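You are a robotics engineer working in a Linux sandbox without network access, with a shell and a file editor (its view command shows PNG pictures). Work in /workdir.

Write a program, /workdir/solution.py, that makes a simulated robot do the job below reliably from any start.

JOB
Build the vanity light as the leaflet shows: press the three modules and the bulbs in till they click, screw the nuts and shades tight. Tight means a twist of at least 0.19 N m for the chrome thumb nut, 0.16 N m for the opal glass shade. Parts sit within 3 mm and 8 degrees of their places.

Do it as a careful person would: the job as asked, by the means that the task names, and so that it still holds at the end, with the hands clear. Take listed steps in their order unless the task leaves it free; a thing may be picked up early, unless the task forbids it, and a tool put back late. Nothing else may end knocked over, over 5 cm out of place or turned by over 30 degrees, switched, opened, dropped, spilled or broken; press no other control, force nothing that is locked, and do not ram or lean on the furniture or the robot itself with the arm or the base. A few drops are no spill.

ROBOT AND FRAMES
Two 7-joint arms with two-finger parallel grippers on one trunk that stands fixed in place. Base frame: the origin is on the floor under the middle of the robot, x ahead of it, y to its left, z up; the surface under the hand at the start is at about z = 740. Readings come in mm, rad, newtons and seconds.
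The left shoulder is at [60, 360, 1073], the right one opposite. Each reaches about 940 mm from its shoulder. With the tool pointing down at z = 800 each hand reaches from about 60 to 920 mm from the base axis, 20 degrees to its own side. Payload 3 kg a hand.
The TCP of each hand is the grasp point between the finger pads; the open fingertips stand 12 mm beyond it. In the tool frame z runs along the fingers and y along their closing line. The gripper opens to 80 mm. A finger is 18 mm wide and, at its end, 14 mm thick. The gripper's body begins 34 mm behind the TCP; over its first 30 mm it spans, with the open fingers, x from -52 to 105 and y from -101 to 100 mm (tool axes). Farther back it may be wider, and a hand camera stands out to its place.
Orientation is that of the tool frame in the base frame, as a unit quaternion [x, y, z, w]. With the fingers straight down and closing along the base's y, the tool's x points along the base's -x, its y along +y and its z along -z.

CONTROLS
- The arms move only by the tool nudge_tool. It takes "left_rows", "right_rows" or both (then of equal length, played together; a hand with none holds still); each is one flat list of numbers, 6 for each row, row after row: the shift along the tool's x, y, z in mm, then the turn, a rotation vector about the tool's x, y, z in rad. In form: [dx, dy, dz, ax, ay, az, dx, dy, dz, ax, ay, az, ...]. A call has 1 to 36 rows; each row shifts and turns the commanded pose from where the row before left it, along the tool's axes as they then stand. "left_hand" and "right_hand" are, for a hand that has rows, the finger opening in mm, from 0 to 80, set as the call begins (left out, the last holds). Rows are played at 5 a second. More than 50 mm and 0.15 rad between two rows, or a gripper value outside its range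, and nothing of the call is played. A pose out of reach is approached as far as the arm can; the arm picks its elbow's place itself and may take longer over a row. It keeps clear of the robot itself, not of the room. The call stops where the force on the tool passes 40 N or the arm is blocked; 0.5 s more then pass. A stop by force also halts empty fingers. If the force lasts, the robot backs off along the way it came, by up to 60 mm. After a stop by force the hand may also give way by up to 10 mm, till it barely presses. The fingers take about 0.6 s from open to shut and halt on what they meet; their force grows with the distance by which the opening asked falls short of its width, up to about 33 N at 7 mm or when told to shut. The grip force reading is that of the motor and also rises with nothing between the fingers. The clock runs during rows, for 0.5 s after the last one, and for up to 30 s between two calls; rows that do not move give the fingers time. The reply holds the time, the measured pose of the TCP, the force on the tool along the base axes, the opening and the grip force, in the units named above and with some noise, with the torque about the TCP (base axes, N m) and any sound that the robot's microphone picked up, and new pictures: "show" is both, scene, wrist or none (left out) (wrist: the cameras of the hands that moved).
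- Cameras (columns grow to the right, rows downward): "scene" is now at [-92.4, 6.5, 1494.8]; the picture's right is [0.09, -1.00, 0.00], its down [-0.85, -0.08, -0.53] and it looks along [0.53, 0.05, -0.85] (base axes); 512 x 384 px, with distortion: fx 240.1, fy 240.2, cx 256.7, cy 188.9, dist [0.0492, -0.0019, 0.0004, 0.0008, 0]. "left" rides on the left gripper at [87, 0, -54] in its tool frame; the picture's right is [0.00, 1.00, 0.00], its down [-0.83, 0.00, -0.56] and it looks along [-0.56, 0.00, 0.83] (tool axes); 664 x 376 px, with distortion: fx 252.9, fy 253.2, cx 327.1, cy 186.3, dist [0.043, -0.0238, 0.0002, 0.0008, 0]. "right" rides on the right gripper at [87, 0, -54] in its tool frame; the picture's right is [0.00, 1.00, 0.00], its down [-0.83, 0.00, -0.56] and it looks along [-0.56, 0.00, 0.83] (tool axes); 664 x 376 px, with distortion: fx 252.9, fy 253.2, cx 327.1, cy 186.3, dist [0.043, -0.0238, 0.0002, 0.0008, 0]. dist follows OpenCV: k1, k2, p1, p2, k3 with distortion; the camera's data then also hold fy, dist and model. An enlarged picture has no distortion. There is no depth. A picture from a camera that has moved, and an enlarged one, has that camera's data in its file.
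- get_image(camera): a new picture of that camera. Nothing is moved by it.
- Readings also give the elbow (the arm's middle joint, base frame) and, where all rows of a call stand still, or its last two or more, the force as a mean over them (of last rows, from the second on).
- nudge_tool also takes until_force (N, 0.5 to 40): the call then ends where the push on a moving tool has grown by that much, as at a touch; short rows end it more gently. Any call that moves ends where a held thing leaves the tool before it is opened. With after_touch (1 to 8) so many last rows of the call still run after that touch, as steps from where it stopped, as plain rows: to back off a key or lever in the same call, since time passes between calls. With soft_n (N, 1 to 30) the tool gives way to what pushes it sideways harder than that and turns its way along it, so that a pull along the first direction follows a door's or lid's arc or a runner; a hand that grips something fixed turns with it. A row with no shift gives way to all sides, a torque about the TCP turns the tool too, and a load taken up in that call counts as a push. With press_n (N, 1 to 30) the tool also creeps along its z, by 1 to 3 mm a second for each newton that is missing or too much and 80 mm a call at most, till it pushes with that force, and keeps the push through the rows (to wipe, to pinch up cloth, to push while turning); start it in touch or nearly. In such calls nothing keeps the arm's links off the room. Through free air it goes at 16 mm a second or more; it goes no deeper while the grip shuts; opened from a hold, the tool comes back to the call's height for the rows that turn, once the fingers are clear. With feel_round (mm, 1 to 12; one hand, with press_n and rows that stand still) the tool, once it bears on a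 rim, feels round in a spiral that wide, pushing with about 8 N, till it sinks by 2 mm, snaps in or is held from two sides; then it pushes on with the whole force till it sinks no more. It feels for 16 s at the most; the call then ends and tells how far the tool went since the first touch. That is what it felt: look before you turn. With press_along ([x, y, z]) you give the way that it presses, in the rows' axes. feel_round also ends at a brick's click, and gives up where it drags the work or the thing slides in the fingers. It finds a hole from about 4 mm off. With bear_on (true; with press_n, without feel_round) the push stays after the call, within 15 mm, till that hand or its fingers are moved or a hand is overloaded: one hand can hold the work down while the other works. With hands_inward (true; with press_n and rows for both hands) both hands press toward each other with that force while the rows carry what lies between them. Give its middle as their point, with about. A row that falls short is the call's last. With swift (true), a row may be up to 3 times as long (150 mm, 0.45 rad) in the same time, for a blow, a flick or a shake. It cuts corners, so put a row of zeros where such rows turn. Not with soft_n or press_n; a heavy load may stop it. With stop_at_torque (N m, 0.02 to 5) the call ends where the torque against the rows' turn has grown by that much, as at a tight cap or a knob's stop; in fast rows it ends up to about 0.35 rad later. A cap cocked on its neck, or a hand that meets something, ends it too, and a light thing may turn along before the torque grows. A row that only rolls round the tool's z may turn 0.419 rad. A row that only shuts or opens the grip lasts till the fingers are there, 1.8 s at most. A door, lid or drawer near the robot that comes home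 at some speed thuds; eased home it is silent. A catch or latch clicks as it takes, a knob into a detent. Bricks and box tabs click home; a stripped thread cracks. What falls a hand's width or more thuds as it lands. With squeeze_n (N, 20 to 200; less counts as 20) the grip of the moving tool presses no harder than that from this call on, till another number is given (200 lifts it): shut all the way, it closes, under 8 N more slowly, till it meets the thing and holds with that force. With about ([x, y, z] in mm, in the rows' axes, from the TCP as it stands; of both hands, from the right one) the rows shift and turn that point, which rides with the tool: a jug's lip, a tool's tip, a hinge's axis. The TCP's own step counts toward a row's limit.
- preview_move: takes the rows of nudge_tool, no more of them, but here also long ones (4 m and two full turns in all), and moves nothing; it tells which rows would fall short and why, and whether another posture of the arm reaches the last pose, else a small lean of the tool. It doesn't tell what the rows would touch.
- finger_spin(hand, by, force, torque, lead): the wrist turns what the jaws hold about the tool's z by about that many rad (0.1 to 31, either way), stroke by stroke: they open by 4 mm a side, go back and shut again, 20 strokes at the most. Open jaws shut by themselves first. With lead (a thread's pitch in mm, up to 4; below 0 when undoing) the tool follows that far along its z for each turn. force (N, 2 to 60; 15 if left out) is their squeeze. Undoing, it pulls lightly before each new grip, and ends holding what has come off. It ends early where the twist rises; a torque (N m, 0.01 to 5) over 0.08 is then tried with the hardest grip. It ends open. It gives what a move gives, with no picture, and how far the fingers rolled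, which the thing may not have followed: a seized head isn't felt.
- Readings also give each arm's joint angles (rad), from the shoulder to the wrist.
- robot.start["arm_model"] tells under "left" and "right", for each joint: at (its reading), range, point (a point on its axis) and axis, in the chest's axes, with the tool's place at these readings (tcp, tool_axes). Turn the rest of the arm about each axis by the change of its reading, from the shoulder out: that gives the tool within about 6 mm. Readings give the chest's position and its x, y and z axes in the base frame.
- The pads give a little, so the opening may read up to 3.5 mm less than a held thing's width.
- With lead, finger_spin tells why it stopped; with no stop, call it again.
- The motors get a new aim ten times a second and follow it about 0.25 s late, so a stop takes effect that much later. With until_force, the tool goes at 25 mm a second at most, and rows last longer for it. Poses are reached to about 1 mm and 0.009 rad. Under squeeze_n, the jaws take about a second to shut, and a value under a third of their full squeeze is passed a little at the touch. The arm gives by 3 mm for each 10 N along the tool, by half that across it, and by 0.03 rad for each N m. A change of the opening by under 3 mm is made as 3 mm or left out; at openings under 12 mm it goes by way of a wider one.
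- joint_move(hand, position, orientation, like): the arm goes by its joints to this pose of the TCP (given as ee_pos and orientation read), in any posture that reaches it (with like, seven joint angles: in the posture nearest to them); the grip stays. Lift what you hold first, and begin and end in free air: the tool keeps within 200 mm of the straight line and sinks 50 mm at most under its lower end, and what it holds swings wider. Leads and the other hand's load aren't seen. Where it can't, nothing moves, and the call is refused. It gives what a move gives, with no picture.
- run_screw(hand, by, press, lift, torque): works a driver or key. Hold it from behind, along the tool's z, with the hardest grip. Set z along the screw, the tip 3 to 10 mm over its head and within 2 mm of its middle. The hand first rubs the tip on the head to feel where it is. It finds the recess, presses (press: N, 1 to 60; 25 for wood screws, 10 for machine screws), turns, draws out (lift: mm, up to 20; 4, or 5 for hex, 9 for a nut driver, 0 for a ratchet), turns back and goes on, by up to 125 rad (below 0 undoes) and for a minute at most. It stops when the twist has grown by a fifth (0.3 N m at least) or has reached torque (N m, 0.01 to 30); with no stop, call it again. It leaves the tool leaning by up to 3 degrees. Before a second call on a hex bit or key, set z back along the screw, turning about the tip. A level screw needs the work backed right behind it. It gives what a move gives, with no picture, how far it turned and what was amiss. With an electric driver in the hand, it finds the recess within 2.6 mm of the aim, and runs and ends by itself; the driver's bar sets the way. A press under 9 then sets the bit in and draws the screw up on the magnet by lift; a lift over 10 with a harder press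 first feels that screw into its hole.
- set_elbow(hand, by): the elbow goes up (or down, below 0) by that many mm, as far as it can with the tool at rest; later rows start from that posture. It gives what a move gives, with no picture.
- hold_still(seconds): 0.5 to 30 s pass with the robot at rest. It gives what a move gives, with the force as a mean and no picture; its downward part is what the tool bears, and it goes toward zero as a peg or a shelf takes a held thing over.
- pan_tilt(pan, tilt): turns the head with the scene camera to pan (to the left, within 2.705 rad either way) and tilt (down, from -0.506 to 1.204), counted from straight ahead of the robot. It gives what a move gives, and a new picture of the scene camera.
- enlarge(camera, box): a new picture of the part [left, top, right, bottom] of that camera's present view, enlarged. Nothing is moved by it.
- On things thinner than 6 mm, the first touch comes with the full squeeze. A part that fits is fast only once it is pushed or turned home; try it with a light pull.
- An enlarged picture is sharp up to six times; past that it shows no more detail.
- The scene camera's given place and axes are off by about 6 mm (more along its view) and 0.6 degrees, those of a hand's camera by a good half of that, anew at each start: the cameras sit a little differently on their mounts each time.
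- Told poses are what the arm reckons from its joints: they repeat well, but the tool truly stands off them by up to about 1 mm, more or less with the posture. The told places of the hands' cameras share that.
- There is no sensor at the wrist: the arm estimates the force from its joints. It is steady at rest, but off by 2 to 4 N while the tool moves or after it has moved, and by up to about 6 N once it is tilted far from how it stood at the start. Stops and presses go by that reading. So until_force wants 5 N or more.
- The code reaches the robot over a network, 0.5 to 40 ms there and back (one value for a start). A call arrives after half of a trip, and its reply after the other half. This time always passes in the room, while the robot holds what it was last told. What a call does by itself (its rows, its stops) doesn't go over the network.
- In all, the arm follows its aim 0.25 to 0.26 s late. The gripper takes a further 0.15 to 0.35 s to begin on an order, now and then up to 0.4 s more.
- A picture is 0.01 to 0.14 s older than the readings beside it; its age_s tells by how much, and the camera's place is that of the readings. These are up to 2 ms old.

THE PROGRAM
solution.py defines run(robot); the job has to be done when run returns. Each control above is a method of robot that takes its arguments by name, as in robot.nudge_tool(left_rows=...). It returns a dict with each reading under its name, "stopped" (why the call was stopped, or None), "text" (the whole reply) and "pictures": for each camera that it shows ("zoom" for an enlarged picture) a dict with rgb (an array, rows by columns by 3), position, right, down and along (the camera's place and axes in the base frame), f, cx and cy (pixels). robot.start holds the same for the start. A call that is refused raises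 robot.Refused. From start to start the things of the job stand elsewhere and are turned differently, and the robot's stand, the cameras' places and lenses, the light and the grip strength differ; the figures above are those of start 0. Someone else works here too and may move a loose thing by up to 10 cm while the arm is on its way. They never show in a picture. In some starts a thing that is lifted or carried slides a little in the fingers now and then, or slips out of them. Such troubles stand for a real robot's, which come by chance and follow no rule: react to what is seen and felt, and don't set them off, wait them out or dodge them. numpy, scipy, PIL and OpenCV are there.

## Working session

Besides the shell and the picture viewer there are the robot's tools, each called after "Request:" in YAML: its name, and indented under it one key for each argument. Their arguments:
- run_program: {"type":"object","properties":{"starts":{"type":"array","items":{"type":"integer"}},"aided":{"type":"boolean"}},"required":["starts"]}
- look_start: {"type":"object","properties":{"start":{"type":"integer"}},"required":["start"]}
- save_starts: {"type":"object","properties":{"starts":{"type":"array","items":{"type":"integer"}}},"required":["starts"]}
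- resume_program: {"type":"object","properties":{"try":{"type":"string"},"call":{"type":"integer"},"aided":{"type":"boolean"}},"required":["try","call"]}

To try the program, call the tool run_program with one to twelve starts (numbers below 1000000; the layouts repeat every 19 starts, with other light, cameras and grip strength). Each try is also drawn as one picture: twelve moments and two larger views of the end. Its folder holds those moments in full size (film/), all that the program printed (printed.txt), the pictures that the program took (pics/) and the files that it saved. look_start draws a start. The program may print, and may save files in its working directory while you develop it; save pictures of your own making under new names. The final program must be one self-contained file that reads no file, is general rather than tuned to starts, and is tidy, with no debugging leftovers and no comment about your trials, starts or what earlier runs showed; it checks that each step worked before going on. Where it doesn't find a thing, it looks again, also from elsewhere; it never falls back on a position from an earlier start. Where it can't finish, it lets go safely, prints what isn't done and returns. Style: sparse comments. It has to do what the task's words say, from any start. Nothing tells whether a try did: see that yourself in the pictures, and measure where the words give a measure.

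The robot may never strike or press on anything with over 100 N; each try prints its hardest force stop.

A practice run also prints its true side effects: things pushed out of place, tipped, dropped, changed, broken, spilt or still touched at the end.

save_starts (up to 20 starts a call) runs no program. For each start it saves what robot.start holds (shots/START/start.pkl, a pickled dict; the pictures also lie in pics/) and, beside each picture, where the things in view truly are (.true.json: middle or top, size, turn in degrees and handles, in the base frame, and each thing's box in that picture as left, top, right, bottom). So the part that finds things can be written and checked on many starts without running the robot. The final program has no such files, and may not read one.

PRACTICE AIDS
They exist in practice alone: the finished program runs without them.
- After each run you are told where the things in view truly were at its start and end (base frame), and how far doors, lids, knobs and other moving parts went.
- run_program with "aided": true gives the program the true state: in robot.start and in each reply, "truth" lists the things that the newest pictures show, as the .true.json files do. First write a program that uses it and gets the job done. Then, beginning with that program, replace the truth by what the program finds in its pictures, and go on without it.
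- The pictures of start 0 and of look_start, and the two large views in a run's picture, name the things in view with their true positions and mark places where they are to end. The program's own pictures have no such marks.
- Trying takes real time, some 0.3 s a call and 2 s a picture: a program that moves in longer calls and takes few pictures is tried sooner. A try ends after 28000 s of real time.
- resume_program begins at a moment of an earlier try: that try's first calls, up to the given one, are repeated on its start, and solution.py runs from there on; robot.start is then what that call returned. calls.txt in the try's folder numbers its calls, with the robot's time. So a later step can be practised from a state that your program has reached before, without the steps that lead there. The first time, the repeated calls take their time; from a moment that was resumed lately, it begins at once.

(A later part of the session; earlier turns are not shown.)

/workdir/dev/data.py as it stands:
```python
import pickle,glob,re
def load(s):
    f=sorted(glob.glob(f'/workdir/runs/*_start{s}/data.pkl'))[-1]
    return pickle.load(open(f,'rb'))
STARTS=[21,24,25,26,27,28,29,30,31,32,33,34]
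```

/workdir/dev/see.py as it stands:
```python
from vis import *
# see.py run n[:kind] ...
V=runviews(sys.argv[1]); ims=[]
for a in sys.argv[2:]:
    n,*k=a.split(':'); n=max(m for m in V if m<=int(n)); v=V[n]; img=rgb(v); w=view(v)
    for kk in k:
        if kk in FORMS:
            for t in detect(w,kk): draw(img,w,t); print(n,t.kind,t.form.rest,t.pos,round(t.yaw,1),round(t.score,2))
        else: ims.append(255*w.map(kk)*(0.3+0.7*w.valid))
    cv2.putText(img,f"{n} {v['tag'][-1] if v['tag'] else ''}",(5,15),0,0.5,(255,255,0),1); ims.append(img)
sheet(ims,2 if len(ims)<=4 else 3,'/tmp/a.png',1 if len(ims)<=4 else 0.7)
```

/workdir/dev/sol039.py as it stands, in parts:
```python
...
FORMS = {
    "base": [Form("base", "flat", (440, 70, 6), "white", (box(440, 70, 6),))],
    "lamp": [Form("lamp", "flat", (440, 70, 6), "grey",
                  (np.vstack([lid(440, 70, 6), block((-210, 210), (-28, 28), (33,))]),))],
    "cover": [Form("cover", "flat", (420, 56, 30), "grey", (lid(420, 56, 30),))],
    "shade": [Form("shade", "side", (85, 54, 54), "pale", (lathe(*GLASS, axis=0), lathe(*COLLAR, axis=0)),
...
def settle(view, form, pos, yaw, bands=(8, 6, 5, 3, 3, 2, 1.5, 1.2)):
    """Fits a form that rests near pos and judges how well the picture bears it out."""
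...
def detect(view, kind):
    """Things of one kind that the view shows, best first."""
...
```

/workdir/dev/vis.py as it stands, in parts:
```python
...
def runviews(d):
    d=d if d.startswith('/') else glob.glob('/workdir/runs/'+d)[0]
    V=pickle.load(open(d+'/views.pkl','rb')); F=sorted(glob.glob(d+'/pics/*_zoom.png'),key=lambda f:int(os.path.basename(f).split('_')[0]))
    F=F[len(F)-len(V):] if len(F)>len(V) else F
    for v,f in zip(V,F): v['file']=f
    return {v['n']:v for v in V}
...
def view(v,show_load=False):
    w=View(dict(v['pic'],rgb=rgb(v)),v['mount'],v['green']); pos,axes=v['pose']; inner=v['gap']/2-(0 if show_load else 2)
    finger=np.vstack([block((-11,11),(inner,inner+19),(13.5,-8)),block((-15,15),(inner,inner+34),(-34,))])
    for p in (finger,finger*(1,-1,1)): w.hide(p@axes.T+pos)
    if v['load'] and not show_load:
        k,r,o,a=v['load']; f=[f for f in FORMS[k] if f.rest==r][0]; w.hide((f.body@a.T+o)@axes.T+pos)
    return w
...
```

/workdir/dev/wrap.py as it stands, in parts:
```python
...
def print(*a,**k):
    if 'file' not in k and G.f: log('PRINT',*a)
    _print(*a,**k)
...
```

```bash
cd /workdir/dev; ./L 041_start93 'fit_shade(0' | head -30; n=$(grep -m1 "fingers met" /workdir/runs/041_start93/log.txt | sed 's/^\[//; s/ .*//'); W=190 ./D 041_start93 $((n-8)) $((n+1)); python3 see.py 041_start93 $((n-12)) $((n-7)) $((n-1)) $((n+5))
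```

```text
[873 t1679] ===== fit_shade(0.0,) cpu 51
[876 t1682] sight left shade side [470.5 430.1 767. ] yaw 66.6 sc 0.56 err [0.5 0.1 0. ] -0.4
[876 t1682] plan left [461.8 409.9 774. ] y67 t10 open 70.0 room 24 ease 15 -> [456.3 435.  805.6] y127 t-78
[881 t1688] lamp [548.   47.6] 86.82 true ([548.0, 48.0, 768.0], -93.0)
[888 t1700] picked shade gap 53.5 30.7 offset [-20.3   0.   11. ]
[912 t1730] sight left shade side [582.8 471.7 767. ] yaw 28.0 sc 0.71 err [-0.2 -1.3  0. ] 0.0
[912 t1730] plan left [563.4 461.4 774. ] y28 t10 open 70.0 room 4 ease 9 -> [585.3 456.7 805.6] y-32 t-78
[917 t1736] lamp [547.8  47.8] 86.84 true ([548.0, 48.0, 768.0], -93.0)
[921 t1744] PRINT the fingers met something on their way to the shade; trying again
[925 t1749] sight left shade side [583.2 471.7 767. ] yaw 28.0 sc 0.72 err [ 0.2 -1.3  0. ] -0.0
[925 t1749] plan left [563.8 461.4 774. ] y28 t10 open 70.0 room 4 ease 9 -> [585.3 456.7 805.6] y-32 t-78
[930 t1753] lamp [547.8  47.3] 86.81 true ([548.0, 48.0, 768.0], -93.0)
[934 t1760] PRINT the fingers met something on their way to the shade; trying again
[938 t1765] sight left shade side [583.2 471.8 767. ] yaw 28.0 sc 0.72 err [ 0.2 -1.2  0. ] -0.0
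[938 t1765] plan left [563.8 461.4 774. ] y28 t10 open 70.0 room 24 ease 9 -> [585.3 456.7 805.6] y-32 t-78
[943 t1769] lamp [547.9  47.3] 86.81 true ([548.0, 48.0, 768.0], -93.0)
[947 t1777] PRINT the fingers met something on their way to the shade; trying again
[951 t1782] sight left shade side [583.4 471.7 767. ] yaw 28.0 sc 0.69 err [ 0.4 -1.3  0. ] -0.0
[951 t1782] plan left [563.9 461.4 774. ] y28 t10 open 70.0 room 24 ease 9 -> [585.3 456.7 805.6] y-32 t-78
[956 t1786] lamp [547.8  47.2] 86.84 true ([548.0, 48.0, 768.0], -93.0)
[960 t1794] PRINT the fingers met something on their way to the shade; trying again
[964 t1799] sight left shade side [583.2 471.8 767. ] yaw 28.0 sc 0.71 err [ 0.2 -1.2  0. ] -0.0
[964 t1799] plan left [563.7 461.5 774. ] y28 t10 open 70.0 room 24 ease 9 -> [585.3 456.7 805.6] y-32 t-78
[969 t1806] lamp [547.8  47.5] 86.81 true ([548.0, 48.0, 768.0], -93.0)
[973 t1813] PRINT the fingers met something on their way to the shade; trying again
[977 t1818] sight left shade side [583.2 471.9 767. ] yaw 28.0 sc 0.74 err [ 0.2 -1.1  0. ] 0.0
[977 t1818] plan left [563.8 461.5 774. ] y28 t10 open 70.0 room 24 ease 9 -> [585.3 456.7 805.6] y-32 t-78
[982 t1823] lamp [547.6  47.4] 86.81 true ([548.0, 48.0, 768.0], -93.0)
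[986 t1829] PRINT the fingers met something on their way to the shade; trying again
[990 t1834] sight left shade side [583.  471.5 767. ] yaw 27.9 sc 0.70 err [ 0.  -1.5  0. ] -0.1
[913 t1732]   . l [643.8, 478.5, 924.2] F [-3.0, -1.6, -3.8] g 79.2 0.0 q [-0.2  0.5 -0.   1.7 -0.   1.2 -0.1]   
[914 t1734]   . l joint_ [583.4, 47.2, 929.6] F [-3.0, -1.0, -1.0] g 79.2 0.1 q [ 0.5  0.4 -0.   2.   0.   0.8  0.5]   
[915 t1736]   . l [582.6, 44.4, 930.2] F [-1.0, -1.4, -2.1] g 79.2 0.0 q [ 0.5  0.4 -0.   2.  -0.   0.8  0.5] {'left_hand': 80.0}  
[917 t1736] lamp [547.8  47.8] 86.84 true ([548.0, 48.0, 768.0], -93.0)
[918 t1739]   . l joint_ [564.4, 461.0, 923.7] F [-3.4, -1.8, -1.8] g 79.2 0.0 q [-0.2  0.1 -0.   2.5 -0.1  0.4  0.4]   
[919 t1741]   . l [563.0, 461.8, 827.7] F [-1.6, -0.1, -1.2] g 70.4 0.0 q [-0.1  0.3 -0.1  2.5 -0.2  0.2  0.4] {'left_hand': 70.0}  
[921 t1744]   . l [562.5, 462.1, 792.6] F [-1.3, -0.6, -0.1] g 70.4 0.1 q [-0.1  0.4 -0.1  2.4 -0.2  0.1  0.5] {'until_force': 7.0} TOUCH 
[921 t1744] PRINT the fingers met something on their way to the shade; trying again
[922 t1746]   . l [562.2, 461.3, 923.9] F [-1.3, -0.4, -1.5] g 70.4 0.0 q [-0.1  0.1 -0.   2.5 -0.1  0.4  0.4]   
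```

View /tmp/a.png

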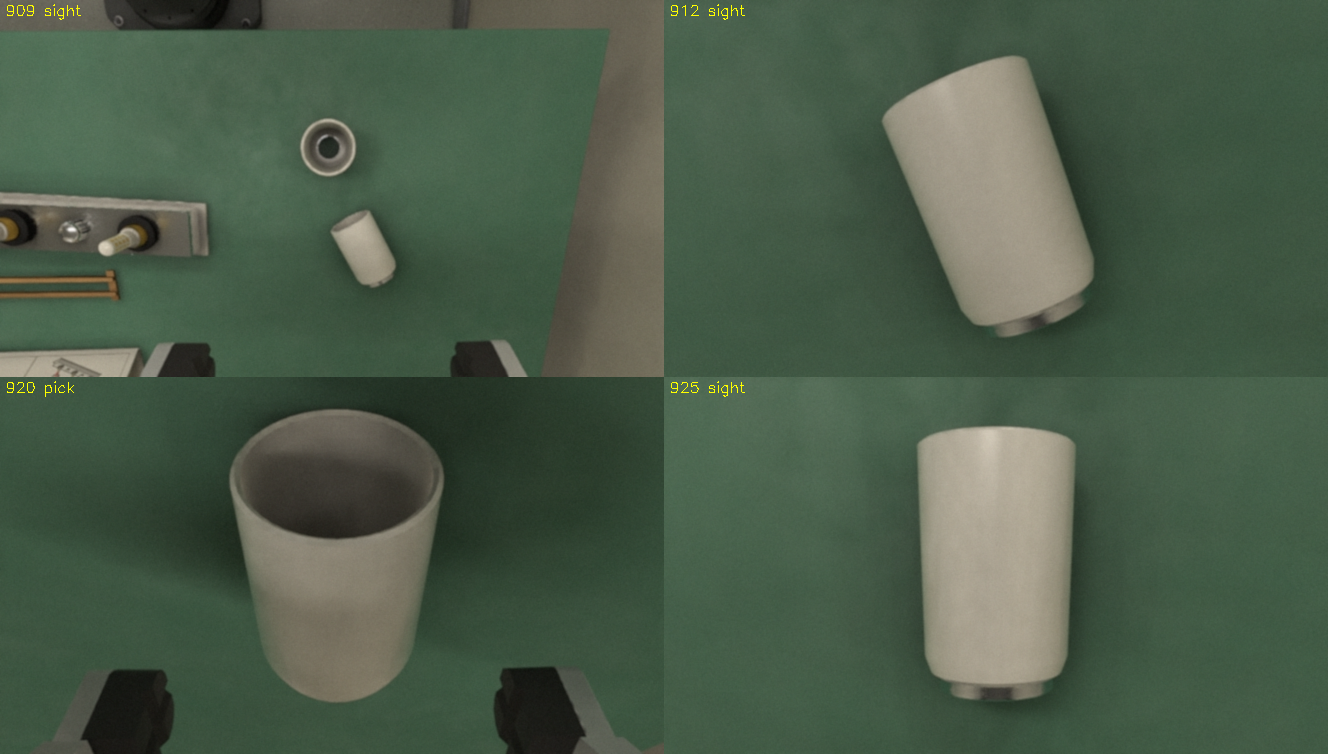

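```bash
cd /workdir/dev; W=150 ./D 041_start93 888 911 | cut -c1-150; python3 - <<'EOF'
from vis import *
V=runviews('041_start93')
for n in V:
    if 890<n<913:
        w=view(V[n]); print(n,V[n]['point'],[(t.form.rest,t.pos,round(t.score,2)) for t in detect(w,'shade')])
        t=settle(w,FORMS['shade'][1],np.array([459,428.]),0); print('   ',t.pos,t.score)
EOF
python3 see.py 041_start93 906:pale 909:pale
```

```text
[888 t1700]   . l [461.5, 410.0, 799.2] F [-3.1, -1.8, -2.0] g 53.5 30.7 q [-0.1  0.2 -0.1  2.7 -0.8  0.2  1.7]   
[888 t1700] picked shade gap 53.5 30.7 offset [-20.3   0.   11. ]
[889 t1701]   . l [461.4, 409.8, 824.3] F [-1.1, -1.2, -3.2] g 53.7 30.4 q [-0.1  0.1 -0.   2.7 -0.6  0.2  1.6]   
[890 t1702]   . l [460.9, 409.5, 869.8] F [-3.4, -1.2, -2.9] g 53.7 30.9 q [-0.1 -0.   0.   2.8 -0.4  0.3  1.4]   
[891 t1703]   . l [461.0, 410.0, 914.8] F [-2.9, -0.4, -3.4] g 53.7 31.0 q [-0.1 -0.2  0.   2.8 -0.3  0.5  1.3]   
[892 t1704]   . l [461.1, 410.2, 944.4] F [-1.3, 2.0, -3.2] g 53.7 31.1 q [-0.1 -0.2  0.   2.7 -0.3  0.6  1.3]   
[893 t1705]   . l [461.4, 409.6, 1014.7] F [-3.1, -2.0, -3.9] g 53.7 31.0 q [-0.1 -0.4  0.   2.7 -0.2  0.8  1.2]   
[894 t1707]   . l joint_ [412.2, 416.5, 978.3] F [-1.8, 1.5, -2.4] g 53.7 30.9 q [-0.3 -0.3  0.   2.7  0.3  1.   1. ]   
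[895 t1708]   . l joint_ [414.2, 401.7, 989.7] F [0.6, -2.1, -3.9] g 53.7 30.8 q [-0.5 -0.3  0.   2.7  0.9  1.2  0.9]   
[896 t1710]   . l joint_ [456.2, 434.7, 1044.9] F [0.1, -0.5, -7.0] g 53.2 30.4 q [-0.6 -0.3 -0.   2.7  1.4  1.4  0.7]   
[897 t1712]   . l [455.7, 435.1, 826.1] F [0.2, 1.2, -4.8] g 53.2 30.4 q [-0.6  0.4 -0.   2.5  1.5  1.4  0.2]   
[898 t1714]   . l [455.9, 435.5, 809.6] F [-0.2, 3.0, -4.1] g 53.2 29.8 q [-0.6  0.5 -0.   2.5  1.5  1.4  0.1] {'until_force': 7.0} TOUCH 
[899 t1716]   . l [456.0, 435.5, 809.6] F [0.1, 2.6, -4.3] g 79.2 0.0 q [-0.6  0.5 -0.   2.5  1.5  1.4  0.1] {'left_hand': 79.2}  
[900 t1717]   . l [455.9, 435.2, 849.0] F [1.1, 0.0, -4.9] g 79.2 0.1 q [-0.6  0.4 -0.   2.6  1.5  1.4  0.2]   
[901 t1719]   . l [455.3, 434.5, 952.0] F [1.4, -0.5, -4.4] g 79.2 0.0 q [-0.6  0.  -0.1  2.7  1.5  1.4  0.4]   
[902 t1721]   . l joint_ [445.2, 410.5, 911.3] F [-0.8, 0.4, -2.2] g 79.2 0.2 q [-0.5  0.1  0.1  2.5  0.7  1.2  0.2]   
[903 t1723]   . l joint_ [525.5, 438.1, 923.9] F [-3.6, -1.6, -2.2] g 79.2 0.0 q [-0.2  0.2  0.   2.2 -0.   1.1 -0. ]   
[904 t1724]   . l [525.4, 437.8, 894.4] F [-1.7, -1.8, -0.9] g 79.2 0.0 q [-0.2  0.2  0.   2.3 -0.   1.  -0. ]   
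[906 t1725]   . l [525.5, 437.8, 924.9] F [-0.7, -1.5, -2.5] g 79.2 0.0 q [-0.2  0.2  0.   2.2 -0.   1.1 -0. ]   
[907 t1726]   . l joint_ [525.8, 429.6, 1084.3] F [-1.3, -0.9, -1.9] g 79.2 0.1 q [-0.2 -0.1  0.   2.1 -0.   1.4 -0.1]   
[908 t1727]   . l [525.6, 430.3, 1084.5] F [-2.4, 0.2, -2.3] g 79.2 0.0 q [-0.2 -0.   0.   2.  -0.   1.5 -0.1]   
[910 t1729]   . l joint_ [644.0, 478.5, 923.9] F [-1.6, 0.8, -1.6] g 79.2 0.0 q [-0.2  0.5 -0.   1.7 -0.   1.2 -0.1]   
[911 t1730]   . l [644.0, 478.7, 879.2] F [-2.8, -0.1, 0.2] g 79.2 0.1 q [-0.2  0.5 -0.   1.8 -0.   1.1 -0.1]   
905 [459.82 430.24 782.5 ] [('flat', array([458.52, 426.82, 782.5 ]), 0.44)]
    [458.52 426.85 782.5 ] 0.44594242599824546
909 [459.82 430.24 782.5 ] [('side', array([578.31, 470.83, 767.  ]), 0.61), ('flat', array([460.84, 426.29, 782.5 ]), 0.45)]
    [459.87 428.03 782.5 ] 0.444555610610702
912 [578.31 470.83 767.  ] [('side', array([582.83, 471.7 , 767.  ]), 0.71)]
    [459.  428.  782.5] 0.0
```

View /tmp/a.png

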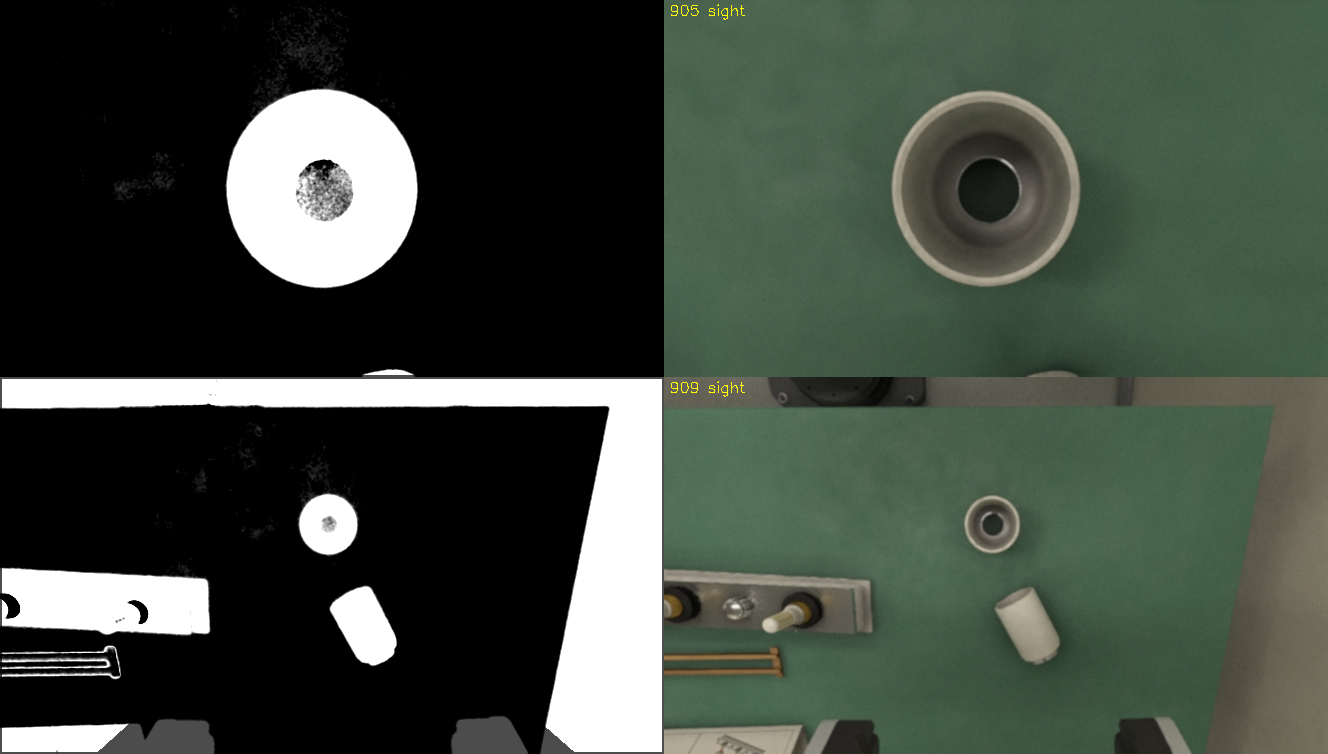

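```bash
cd /workdir/dev; wc -l p*.py; cat p1_vision.py
```

```text
   58 p0_head.py
  516 p1_vision.py
  298 p2_motion.py
  173 p3_bench.py
  439 p4_cell.py
  271 p5_job.py
 1755 total

# ---------------------------------------------------------------- shapes

def block(xs, ys, zs):
    return np.array([(x, y, z) for x in xs for y in ys for z in zs], float)


def solid(xs, ys, zs, pitch=14.0):
    return block(*(np.linspace(a, b, math.ceil(abs(b - a) / pitch) + 1) for a, b in (xs, ys, zs)))


def box(length, width, height):
    return block((-length / 2, length / 2), (-width / 2, width / 2), (-height / 2, height / 2))


def lathe(*profile, axis=2):
    """Points on a body of revolution, from (place along the axis, radius) pairs."""
    a = np.linspace(0, 2 * np.pi, 36, endpoint=False)
    rings = [np.c_[r * np.cos(a), r * np.sin(a), np.full(a.size, h)] for h, r in profile]
    return np.roll(np.vstack(rings), axis - 2, axis=1)


@dataclass(frozen=True, eq=False)
class Form:
    """One way in which a part rests on the table, with its x along its length."""
    kind: str
    rest: str
    size: tuple
    colour: str
    pieces: tuple
    period: float = 180.0
    lift: float = 0.0
    headings: tuple = (0,)

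    @cached_property
    def body(self):
        if self.period:
            return solid(*((-s / 2, s / 2) for s in self.size))
        return lathe(*((z, self.size[0] / 2) for z in (-self.size[2] / 2, self.size[2] / 2)))


MODULES = {"dimmer": (44, 30, 20), "fuse": (34, 16, 20), "terminal": (30, 24, 18)}
MODULE_PLACES = {"dimmer": 42.0, "fuse": -42.0, "terminal": -108.0}
STUDS = (-75.0, 75.0)
SOCKETS = (-150.0, 0.0, 150.0)
SOCKET_TOP = TABLE + 57
STUD_TOP = TABLE + 51
COVER_TOP = TABLE + 36

BULB = (lathe((-27.2, 2.5), (-24.3, 6.9), (-22, 7.85), (7, 7.85), axis=0),
        lathe((6.6, 8.45), (18.3, 8.45), axis=0),
        np.vstack([block((18, end), (-thick, thick), (-wide, wide))
                   for end, thick, wide in ((26.7, 2.35, 6), (26.7, 1.85, 6.5), (27.2, 1.85, 6))]))
GLASS = ((-42.5, 27), (31, 27), (37.5, 24.3))
COLLAR = ((37, 19.5), (42.5, 19.5))
RING = lathe((-4, 22), (4, 22))
NUT_RIM = [points[points[:, 2] > low] for points, low in ((lathe((-7.5, 13), (3.5, 13), axis=1), 5),
                                                          (lathe((3, 11), (7, 10), axis=1), 5.6))]


def lid(length, width, height):
    return box(length, width, height)[1::2]


def module_forms(kind, colour, shape):
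    length, width, height = MODULES[kind]
    sizes = {"flat": (length, width, height), "side": (length, height, width),
             "end": (width, height, length)}
    return [Form(kind, rest, size, colour, (shape(*size),), headings=(0, 45, 90, 135)) for rest, size in sizes.items()]


FORMS = {
    "base": [Form("base", "flat", (440, 70, 6), "white", (box(440, 70, 6),))],
    "lamp": [Form("lamp", "flat", (440, 70, 6), "grey",
                  (np.vstack([lid(440, 70, 6), block((-210, 210), (-28, 28), (33,))]),))],
    "cover": [Form("cover", "flat", (420, 56, 30), "grey", (lid(420, 56, 30),))],
    "shade": [Form("shade", "side", (85, 54, 54), "pale", (lathe(*GLASS, axis=0), lathe(*COLLAR, axis=0)),
                   headings=(0, 180)),
              Form("shade", "flat", (54, 54, 85), "pale", (lathe(*[(-h, r) for h, r in GLASS]),), 0)],
    "bulb": [Form("bulb", "side", (54, 16.6, 16.6), "bulb", BULB, headings=(0, 180))],
    "ring": [Form("ring", "flat", (44, 44, 8), "black", (RING,), 0, lift) for lift in (9, 0)],
    "terminal": module_forms("terminal", "blue", box),
    "fuse": module_forms("fuse", "red", box),
    "dimmer": module_forms("dimmer", "grey", lid),
    "nut": [Form("nut", "flat", (26, 26, 16), "grey", (lathe((5, 11), (7, 8)),), 0),
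            Form("nut", "upturned", (26, 26, 16), "grey", (lathe((8, 12)),), 0),
            Form("nut", "side", (26, 16, 26), "grey", NUT_RIM, headings=range(0, 360, 45))],
}
COUNTS = {"shade": 3, "bulb": 3, "ring": 3, "nut": 2}


@dataclass(eq=False)
class Thing:
    form: Form
    pos: np.ndarray
    yaw: float
    score: float = 0.0
    face_up: bool = True
    failures: int = 0

    @property
    def kind(self):
        return self.form.kind

    @property
    def top(self):
        return self.pos[2] + self.form.size[2] / 2

    def body(self, margin=0.0):
        grown = 1 + 2 * margin / np.array(self.form.size)
        return self.form.body * grown @ turn([0, 0, self.yaw]).T + self.pos

    def point(self, along, z):
        return at_height(self.pos + along * heading(self.yaw), z)

    def covers(self, point, margin=0.0):
        local = np.abs((np.asarray(point) - self.pos) @ turn([0, 0, self.yaw]))
        return bool(np.all(local[:2] < np.array(self.form.size[:2]) / 2 + margin))


# ---------------------------------------------------------------- pictures

CELL = 2.0
CORNER = np.array([100.0, -800.0])
GRID = (500, 800)


def cell_of(points):
    return (np.asarray(points)[..., :2] - CORNER) / CELL


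def cell_place(i, j, z):
    return np.array([CORNER[0] + i * CELL, CORNER[1] + j * CELL, z])


def sample(image, pixels):
    uv = np.asarray(pixels, np.float32).reshape(-1, pixels.shape[-2], 2)
    return cv2.remap(image, uv, None, cv2.INTER_LINEAR).reshape(pixels.shape[:-1])


def hull(pixels):
    return cv2.convexHull(np.asarray(pixels, np.float32))


class View:
    """A picture with its camera, and its colours taken relative to the green table."""

    def __init__(self, picture, mount, green=None):
        u, _, vt = np.linalg.svd(np.c_[picture["right"], picture["down"], picture["along"]])
        self.told = np.array(picture["position"], float), u @ vt
        self.f = float(picture["f"])
        self.centre = np.array([picture["cx"], picture["cy"]], float)
        self.remount(mount)
        rgb = cv2.GaussianBlur(picture["rgb"].astype(np.float32), (0, 0), 0.7)
        r, g, b = np.moveaxis(np.log(rgb + 4), 2, 0)
        tones = np.dstack([r - g, b - g, g])
        if green is None:
            table = (tones[..., 0] < -0.15) & (tones[..., 1] < -0.05) & (tones[..., 1] > -0.5)
        else:
            table = np.abs(tones[..., :2] - green[:2]).max(2) < 0.09
        self.green = np.median(tones[table], 0) if table.mean() > 0.05 or green is None else green
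        self.red, self.blue, self.light = np.moveaxis(tones - self.green, 2, 0)
        self.glaring = np.float32(rgb.min(2) > 222)
        self.valid = np.zeros(g.shape, np.float32)
        self.valid[2:-2, 2:-2] = 1
        self.maps = {}

    def remount(self, mount):
        position, axes = self.told
        self.eye = position + axes @ mount[:3]
        self.axes = axes @ turn(mount[3:])

    def pixel(self, points):
        d = (points - self.eye) @ self.axes
        return d[..., :2] / np.maximum(d[..., 2:], 1) * self.f + self.centre

    def ground(self, pixels, z):
        xy = (np.asarray(pixels, float) - self.centre) / self.f
        rays = xy @ self.axes[:, :2].T + self.axes[:, 2]
        return self.eye + rays * (z - self.eye[2]) / np.minimum(rays[..., 2:], -0.05)

    def scale(self, point):
        return self.f / max((point - self.eye) @ self.axes[:, 2], 1)

    def fill(self, image, points, value):
        polygon = hull(np.clip(self.pixel(points), -5000, 5000))
        cv2.fillConvexPoly(image, polygon.round().astype(np.int32), value)

    def hide(self, points):
        self.fill(self.valid, points, 0)

    def map(self, name):
        """How well each pixel fits a colour, from 0 to 1."""
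        if name not in self.maps:
            self.maps[name] = self.paint(name).astype(np.float32)
        return self.maps[name]

    def paint(self, name):
        r, b, light = self.red, self.blue, self.light
        if name == "table":
            return ramp(np.hypot(r, b), 0.24, 0.08)
        if name == "grey":
            return ramp(r, 0.08, 0.27) * ramp(r, 0.62, 0.48) * ramp(b, -0.15, -0.03) * ramp(b, 0.45, 0.32)
        if name == "white":
            return self.map("grey") * ramp(light, -0.3, 0.0)
        if name == "bright":
            return self.map("grey") * ramp(light, -0.4, 0.8)
        if name == "pale":
            return ramp(r, 0.05, 0.2) * ramp(r, 0.62, 0.48) * ramp(b, -0.2, -0.08) * ramp(b, 0.45, 0.32)
        if name == "yellow":
            return ramp(b, 0.15, -0.35) * ramp(r, 0.2, 0.3)
        if name == "bulb":
            return (ramp(r, 0.07, 0.25) * ramp(r, 0.8, 0.68) * ramp(b, 0.45, 0.32) * ramp(light, -0.6, -0.3)
                    * (1 - self.map("oak")))
        if name == "black":
            return np.maximum(self.map("grey") * ramp(light, -0.05, -0.35), ramp(light, -0.85, -1.2))
        if name == "oak":
            return ramp(r, 0.42, 0.54) * ramp(r, 1.0, 0.85) * ramp(b, -0.03, -0.13) * ramp(light, 0.55, 0.3)
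        if name == "red":
            glare = ramp(r, 0.46, 0.6) * ramp(b, -0.06, 0.02) * ramp(light, -0.3, 0.0)
            return np.maximum(ramp(r, 0.3, 0.75) * ramp(b + 0.2 * r, 0.0, 0.12) * ramp(light, 0.1, -0.2), glare)
        return np.maximum(ramp(b - r, 0.12, 0.4), ramp(b - 0.3 * r, 0.06, 0.18) * ramp(light, -0.2, 0.1))

    def flat(self, image, z):
        """The image as it falls on the plane at height z, on the map's grid."""
        h, w = image.shape
        pixels = np.float32([(0, 0), (w, 0), (w, h / 2), (0, h / 2)])
        places = self.ground(pixels, z)
        warp = cv2.getPerspectiveTransform(pixels, np.float32(cell_of(places)[:, ::-1]))
        blur = 0.35 * CELL * self.scale(places.mean(0))
        return cv2.warpPerspective(cv2.GaussianBlur(image, (0, 0), blur), warp, GRID[::-1])


def outline(view, pieces, rotation, origin, spacing):
    """Points on the silhouette of a union of convex pieces, with their normals in the picture."""
    pixels = [view.pixel(piece @ rotation.T + origin).astype(np.float32) for piece in pieces]
    orders = [cv2.convexHull(p, returnPoints=False).ravel() for p in pixels]
    points, normals = [], []
    for k, (piece, uv, order) in enumerate(zip(pieces, pixels, orders)):
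        a, b = piece[order], piece[np.roll(order, -1)]
        edges = uv[np.roll(order, -1)] - uv[order]
        lengths = np.linalg.norm(edges, axis=1) + 1e-6
        ends = np.cumsum(lengths)
        steps = np.arange(spacing / 2, ends[-1], max(spacing, ends[-1] / 400))
        e = np.searchsorted(ends, steps)
        share = ((ends[e] - steps) / lengths[e])[:, None]
        on = a[e] * share + b[e] * (1 - share)
        normal = np.c_[edges[e, 1], -edges[e, 0]] / lengths[e, None]
        free = np.ones(len(on), bool)
        for m, other in enumerate(pixels):
            if m != k:
                probes = view.pixel(on @ rotation.T + origin) + normal
                polygon = other[orders[m]]
                free &= [cv2.pointPolygonTest(polygon, (float(u), float(v)), False) < 0 for u, v in probes]
        points.append(on[free])
        normals.append(normal[free])
    return np.vstack(points), np.vstack(normals)


def fit(view, shapes, place, guess, bands, slack=10.0):
    """Moves silhouettes onto the edges of their colours.

    shapes are (colour, pieces) pairs; place(parameters) gives their rotation and origin.
    Returns the parameters and, for each shape, the shares of its edge that fit and that show.
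    """
    x = np.array(guess, float)
    prior = np.diag(0.3 / np.broadcast_to(slack, x.shape))
    for band in bands:
        rotation, origin = place(x)
        rows, misses, shares = [], [], []
        for colour, pieces in shapes:
            scale = view.scale(pieces[0].mean(0) @ rotation.T + origin)
            reach = max(band * scale, 3.0)
            points, normals = outline(view, pieces, rotation, origin, max(2.0, scale))
            uv = view.pixel(points @ rotation.T + origin)
            probes = uv[:, None] + normals[:, None] * np.linspace(-reach, reach, 16)[:, None]
            seen = sample(view.valid, probes).min(1) > 0.5
            profile = sample(view.map(colour), probes)
            inside, outside = profile[:, :8].max(1), profile[:, 8:].min(1)
            contrast = np.clip(inside - outside, 0, 1) * seen
            profile[:, :8] = np.maximum.accumulate(profile[:, 7::-1], 1)[:, ::-1]
            profile[:, 8:] = np.minimum.accumulate(profile[:, 8:], 1)
            level = (profile - outside[:, None]) / np.maximum(inside - outside, 0.05)[:, None]
            miss = (2 * np.clip(level, 0, 1).mean(1) - 1) * reach * 16 / 15 / scale
            weight = contrast ** 2 / np.sqrt(1 + (3 * miss * scale / reach) ** 2)
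            slopes = []
            for step in np.eye(x.size) * 0.1:
                moved, shifted = place(x + step)
                slopes.append(((view.pixel(points @ moved.T + shifted) - uv) * normals).sum(1) / 0.1 / scale)
            rows.append(np.array(slopes).T * weight[:, None])
            misses.append(miss * weight)
            good = contrast * ramp(np.abs(miss) * scale / reach, 0.8, 0.3)
            shares.append((good.sum() / max(seen.sum(), 1), seen.mean()))
        x += np.linalg.lstsq(np.vstack(rows + [prior]),
                             np.concatenate(misses + [prior @ (guess - x)]), rcond=None)[0]
    return x, np.array(shares)


def share_inside(view, colour, pieces, rotation, origin, but=()):
    mask = np.zeros(view.valid.shape, np.uint8)
    for group, value in ((pieces, 1), (but, 0)):
        for piece in group:
            view.fill(mask, piece @ rotation.T + origin, value)
    inside = (mask > 0) & (view.valid > 0)
    return float(view.map(colour)[inside].mean()) if inside.any() else 0.0


def resting(z):
    return lambda x: (turn([0, 0, x[2]]), np.array([x[0], x[1], z]))


def settle(view, form, pos, yaw, bands=(8, 6, 5, 3, 3, 2, 1.5, 1.2)):
    """Fits a form that rests near pos and judges how well the picture bears it out."""
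    z = TABLE + form.lift + form.size[2] / 2
    x, shares = fit(view, [(form.colour, form.pieces)], resting(z), [pos[0], pos[1], yaw], bands, (10, 10, 30))
    rotation, origin = resting(z)(x)
    points, normals = outline(view, form.pieces, rotation, origin, 2.0)
    around = view.pixel(points @ rotation.T + origin) + normals * 5 * view.scale(origin)
    on_table = sample(view.map("table"), around).sum() / max(sample(view.valid, around).sum(), 1)

    def inside(colour, *pieces):
        return share_inside(view, colour, pieces, rotation, origin)

    if form.kind == "base":
        filled = inside("white", block((-215, -180), (-30, 30), (3,)), block((180, 215), (-30, 30), (3,)))
        filled *= ramp(inside("white", block((-170, 170), (-15, 15), (3,))), 0.6, 0.4)
    elif form.kind == "ring":
        filled = ramp(inside("black", *form.pieces), 0.4, 0.6) * ramp(inside("black", lathe((0, 8))), 0.85, 0.6)
        filled *= 1 if (inside("oak", lathe((-4, 28))) > 0.03) == (form.lift > 0) else 0.75
    elif form.kind == "bulb":
        filled = inside("bulb", *form.pieces) / max(on_table, 0.6)
        filled *= ramp(inside("yellow", BULB[0] * (0.8, 0.7, 0.7)) - inside("yellow", BULB[1] * (1, 0.7, 0.7)), 0, 0.15)
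    elif form.kind == "shade" and form.rest == "side":
        glass = form.pieces[0] * (0.96, 0.9, 0.9)
        blotches = share_inside(view, "table", [glass], rotation, origin, [form.pieces[1] * (1, 1.15, 1.15)])
        filled = inside("pale", glass) * (0.5 + 0.5 * ramp(blotches, 0.03, 0.005))
    elif form.kind == "dimmer":
        filled = inside("grey", *form.pieces) * ramp(inside("black", *form.pieces), 0.25, 0.55)
    elif form.rest == "upturned":
        face = sample(view.light, view.pixel(np.array([lathe((8, r)) for r in range(5, 11)]) + origin))
        filled = inside("grey", *form.pieces) * ramp(np.ptp(face, axis=0).mean(), 0.45, 0.25)
    elif form.kind == "nut":
        filled = inside("grey", *form.pieces) * ramp(inside("black", *form.pieces), 0.8, 0.5)
    else:
        filled = ramp(inside(form.colour, *form.pieces), 0.25, 0.65)
    whole = ramp(shares[0, 1], *((0.3, 0.8) if form.size[0] > 200 else (0.55, 0.95)))
    return Thing(form, origin, wrap(x[2]), float(shares[0, 0] * filled * whole * ramp(on_table, 0.15, 0.4)))


def stencil(form, yaw):
    """The cells that a form fills, and those around it."""
    length, width = np.array(form.size[:2]) * (0.85 if form.kind in ("nut", "bulb") else 1)
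    n = int(math.hypot(length, width) / 2 / CELL) + 7
    i, j = np.mgrid[-n:n + 1, -n:n + 1] * CELL
    c, s, _ = heading(yaw)
    u, v = np.abs(i * c + j * s), np.abs(j * c - i * s)
    out = np.maximum(u - length / 2, v - width / 2) if form.period else np.hypot(u, v) - length / 2
    inner, outer = out < -1, (out > 3) & (out < 11)
    if form.kind in ("base", "ring"):
        hole = (u < 172) & (v < 22) if form.kind == "base" else np.hypot(u, v) < 12
        inner, outer = inner & ~hole, outer | hole
    return [np.float32(m / m.sum()) for m in (inner, outer)]


def detect(view, kind):
    """Things of one kind that the view shows, best first."""
    forms = FORMS[kind]
    first = forms[0]
    z = TABLE + first.lift + first.size[2] * (1 if kind in ("cover", "base", "lamp", "nut", "dimmer") else 0.5)
    valid = view.flat(view.valid, z)
    colour = view.flat(view.map(first.colour) * view.valid, z)
    if colour.sum() < 20:
        return []
    j0, i0, w, h = cv2.boundingRect(np.uint8(valid > 0.5))
    valid, colour = valid[i0:i0 + h, j0:j0 + w], colour[i0:i0 + h, j0:j0 + w]
    yaws = np.arange(0, 180, 3 if first.size[0] > 200 else 20) if first.period else [0]
    scores = []
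    for yaw in yaws:
        (inner, seen), (outer, around) = [
            [cv2.filter2D(image, -1, k, borderType=cv2.BORDER_CONSTANT) for image in (colour, valid)]
            for k in stencil(first, yaw)]
        scores.append(inner / np.maximum(seen, 0.8) - outer / np.maximum(around, 0.3))
    best, which = np.max(scores, 0), np.argmax(scores, 0)
    found = []
    for _ in range(2 * COUNTS.get(kind, 1) + 2):
        i, j = np.unravel_index(best.argmax(), best.shape)
        if best[i, j] < 0.25:
            break
        cv2.circle(best, (int(j), int(i)), int(max(first.size[0] * 0.6, 22) / CELL), 0, -1)
        pos, yaw = cell_place(i0 + i, j0 + j, z), yaws[which[i, j]]
        tries = [settle(view, form, pos, yaw + extra) for form in forms for extra in form.headings]
        thing = max(tries, key=lambda t: t.score)
        if thing.score > 0.35 and all(span(thing.pos, t.pos) > 12 for t in found):
            found.append(thing)
    return sorted(found, key=lambda t: -t.score)


def find_disc(view, guess, reach=9.0):
    """The white top of the brass socket near guess, or None."""
    disc = lathe((0, 11.5))
    steps = np.arange(-reach, reach + 0.1, 1.5)
    centres = guess + block(steps, steps, (0,))
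    inner, outer = (view.pixel(centres[:, None] + disc * k) for k in (0.85, 1.12))
    white = view.map("bright") * view.valid
    brass = sample(view.map("yellow"), view.pixel(centres[:, None] + lathe((-4, 13))))
    start = centres[np.argmax((sample(white, inner) - sample(white, outer) + 0.7 * brass).mean(1))]
    x, shares = fit(view, [("bright", (disc,))], lambda x: (np.eye(3), at_height(x, guess[2])),
                    start[:2], (2, 1.5, 1, 0.8))
    return at_height(x, guess[2]) if shares[0, 0] > 0.25 and shares[0, 1] > 0.7 else None


def find_sockets(view, lamp, sockets, along, reach):
    """The lamp as the tops of its open sockets place it, most exactly at along; or None."""
    discs = [(u, find_disc(view, lamp.point(u, SOCKET_TOP), reach)) for u in sockets]
    discs = [(u, disc) for u, disc in discs if disc is not None]
    for count in range(len(discs), min(2, len(sockets)) - 1, -1):
        for some in combinations(discs, count):
            yaw = bearing(some[-1][1] - some[0][1]) if count > 1 else lamp.yaw
            middles = np.array([disc - u * heading(yaw) for u, disc in some])
            if np.ptp(middles, axis=0).max() < 2:
                middle = np.average(middles, 0, [1 / (abs(u - along) + 40) for u, _ in some])
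                return replace(lamp, pos=at_height(middle, lamp.pos[2]), yaw=yaw)
    return None


def calibrate(views, base):
    """The camera's true seat on the hand and the base's place, from the socket tops in several views."""
    x = np.r_[np.zeros(6), base.pos[:2], base.yaw, 0]

    def socket(x, along):
        return at_height(x[6:8], SOCKET_TOP + x[9]) + along * heading(x[8])

    def misses(x, sights):
        out = [x[:3] / 30, x[3:6] / 3, [x[9] / 3]]
        for view in views:
            view.remount(x[:6])
        for view, along, pixel in sights:
            out.append((view.ground(pixel, SOCKET_TOP + x[9]) - socket(x, along))[:2])
        return np.concatenate(out)

    for reach in (15, 4.5, 3):
        discs = [(view, along, find_disc(view, socket(x, along), reach)) for view in views for along in SOCKETS]
        sights = [(view, along, view.pixel(disc)) for view, along, disc in discs if disc is not None]
        x = least_squares(misses, x, args=(sights,), loss="soft_l1", f_scale=0.3).x
    errors = np.linalg.norm(misses(x, sights)[7:].reshape(-1, 2), axis=1)
    if (errors < 0.8).sum() < 8:
        raise Trouble("the sockets were not seen well enough to calibrate the camera")
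    return x[:6], replace(base, pos=at_height(x[6:8], base.pos[2]), yaw=x[8])


def red_frame(views, base):
    """How much red the views show where the fuse's frame would be."""
    frame = [block((-20, 20), (-11, 11), (0,))]
    return sum(share_inside(view, "red", frame, turn([0, 0, base.yaw]), base.point(MODULE_PLACES["fuse"], TABLE + 12))
               for view in views)


def print_on(view, centre, across, up):
    """How much print stands out on a face."""
    u, v = np.meshgrid(np.linspace(-0.8, 0.8, 60), np.linspace(-0.6, 0.6, 24))
    light = sample(view.light, view.pixel(centre + u[..., None] * across + v[..., None] * up))
    return np.percentile(light, 95) - np.percentile(light, 35)


def measure_bulb(view, pose, load):
    """A held bulb's middle, pitch and roll about the tool's x."""
    def place(x):
        return pose.axes @ turn([0, x[2], 0]) @ turn([x[3], 0, 0]), pose.world(np.array([x[0], x[4], x[1]]))

    def crispness(roll):
        rotation, origin = place(np.r_[x[:3], roll, x[4]])
        face = block((26.9,), np.linspace(-3, 3, 45), np.linspace(-5, 5, 40)).reshape(45, 40, 3)
        return np.sum(np.diff(sample(view.light, view.pixel(face @ rotation.T + origin)).mean(1)) ** 2)

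    fits = [fit(view, [("bulb", BULB)], place, [load.offset[0], load.offset[2], 0, roll, 0],
                (3, 2, 1.5, 1, 0.7, 0.5), (3, 2, 4, 40, 1)) for roll in range(-75, 100, 30)]
    x, shares = max(fits, key=lambda f: f[1][0, 0])
    roll = max(x[3] + np.arange(-9, 9.1, 0.5), key=crispness)
    return np.array([x[0], 0, x[1]]), x[2], wrap(roll, 180), shares[0, 0]


def lean_of(view, top):
    """The bearing of the low side of a ring that hangs askew on a socket's top."""
    face = lathe((4, 16), (4, 20)) @ turn([0, 45, 0]).T + (6, 0, -2)
    return min(range(0, 360, 5),
               key=lambda yaw: sample(view.light, view.pixel(face @ turn([0, 0, yaw]).T + top)).mean())


def changes(before, then, view, lamp, level):
    """The pixels in which a view of the lamp differs from an earlier one, taken when it stood at then."""
    points = view.ground(np.dstack(np.indices(view.valid.shape)[::-1]), level)
    earlier = before.pixel((points - lamp.pos) @ turn([0, 0, lamp.yaw - then.yaw]) + then.pos)
    changed = np.zeros(view.valid.shape, bool)
    for tone, slack in (("red", 0.1), ("blue", 0.1), ("light", 0.15)):
        old, new = sample(getattr(before, tone), earlier), getattr(view, tone)
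        changed |= (new > cv2.dilate(old, None) + slack) | (new < cv2.erode(old, None) - slack)
    changed &= (view.valid > 0) & (sample(before.valid, earlier) > 0.9)
    return cv2.morphologyEx(np.uint8(changed), cv2.MORPH_OPEN, np.ones((3, 3), np.uint8))


def find_stray(view, changed, kind, level, within):
    """The part, resting at a level within some area, that best accounts for the changed pixels; or None."""
    count, labels = cv2.connectedComponents(cv2.dilate(changed, None, iterations=5))
    found = []
    for label in range(1, count):
        blob = np.zeros_like(changed)
        cv2.fillConvexPoly(blob, hull(np.argwhere(changed * (labels == label))[:, ::-1]).astype(np.int32), 1)
        middle = np.argwhere(blob).mean(0)[::-1]
        for form in FORMS[kind]:
            for yaw in range(0, 180, 3 if form.size[0] > 200 else 15) if form.period else [0]:
                thing = Thing(form, view.ground(middle, level + form.size[2] / 2), yaw)
                if within(thing.pos):
                    shape = np.zeros_like(changed)
                    view.fill(shape, thing.body(), 1)
                    found.append(replace(thing, score=(shape & blob).sum() / (shape | blob).sum()))
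    return max((thing for thing in found if thing.score > 0.3), key=lambda thing: thing.score, default=None)
```

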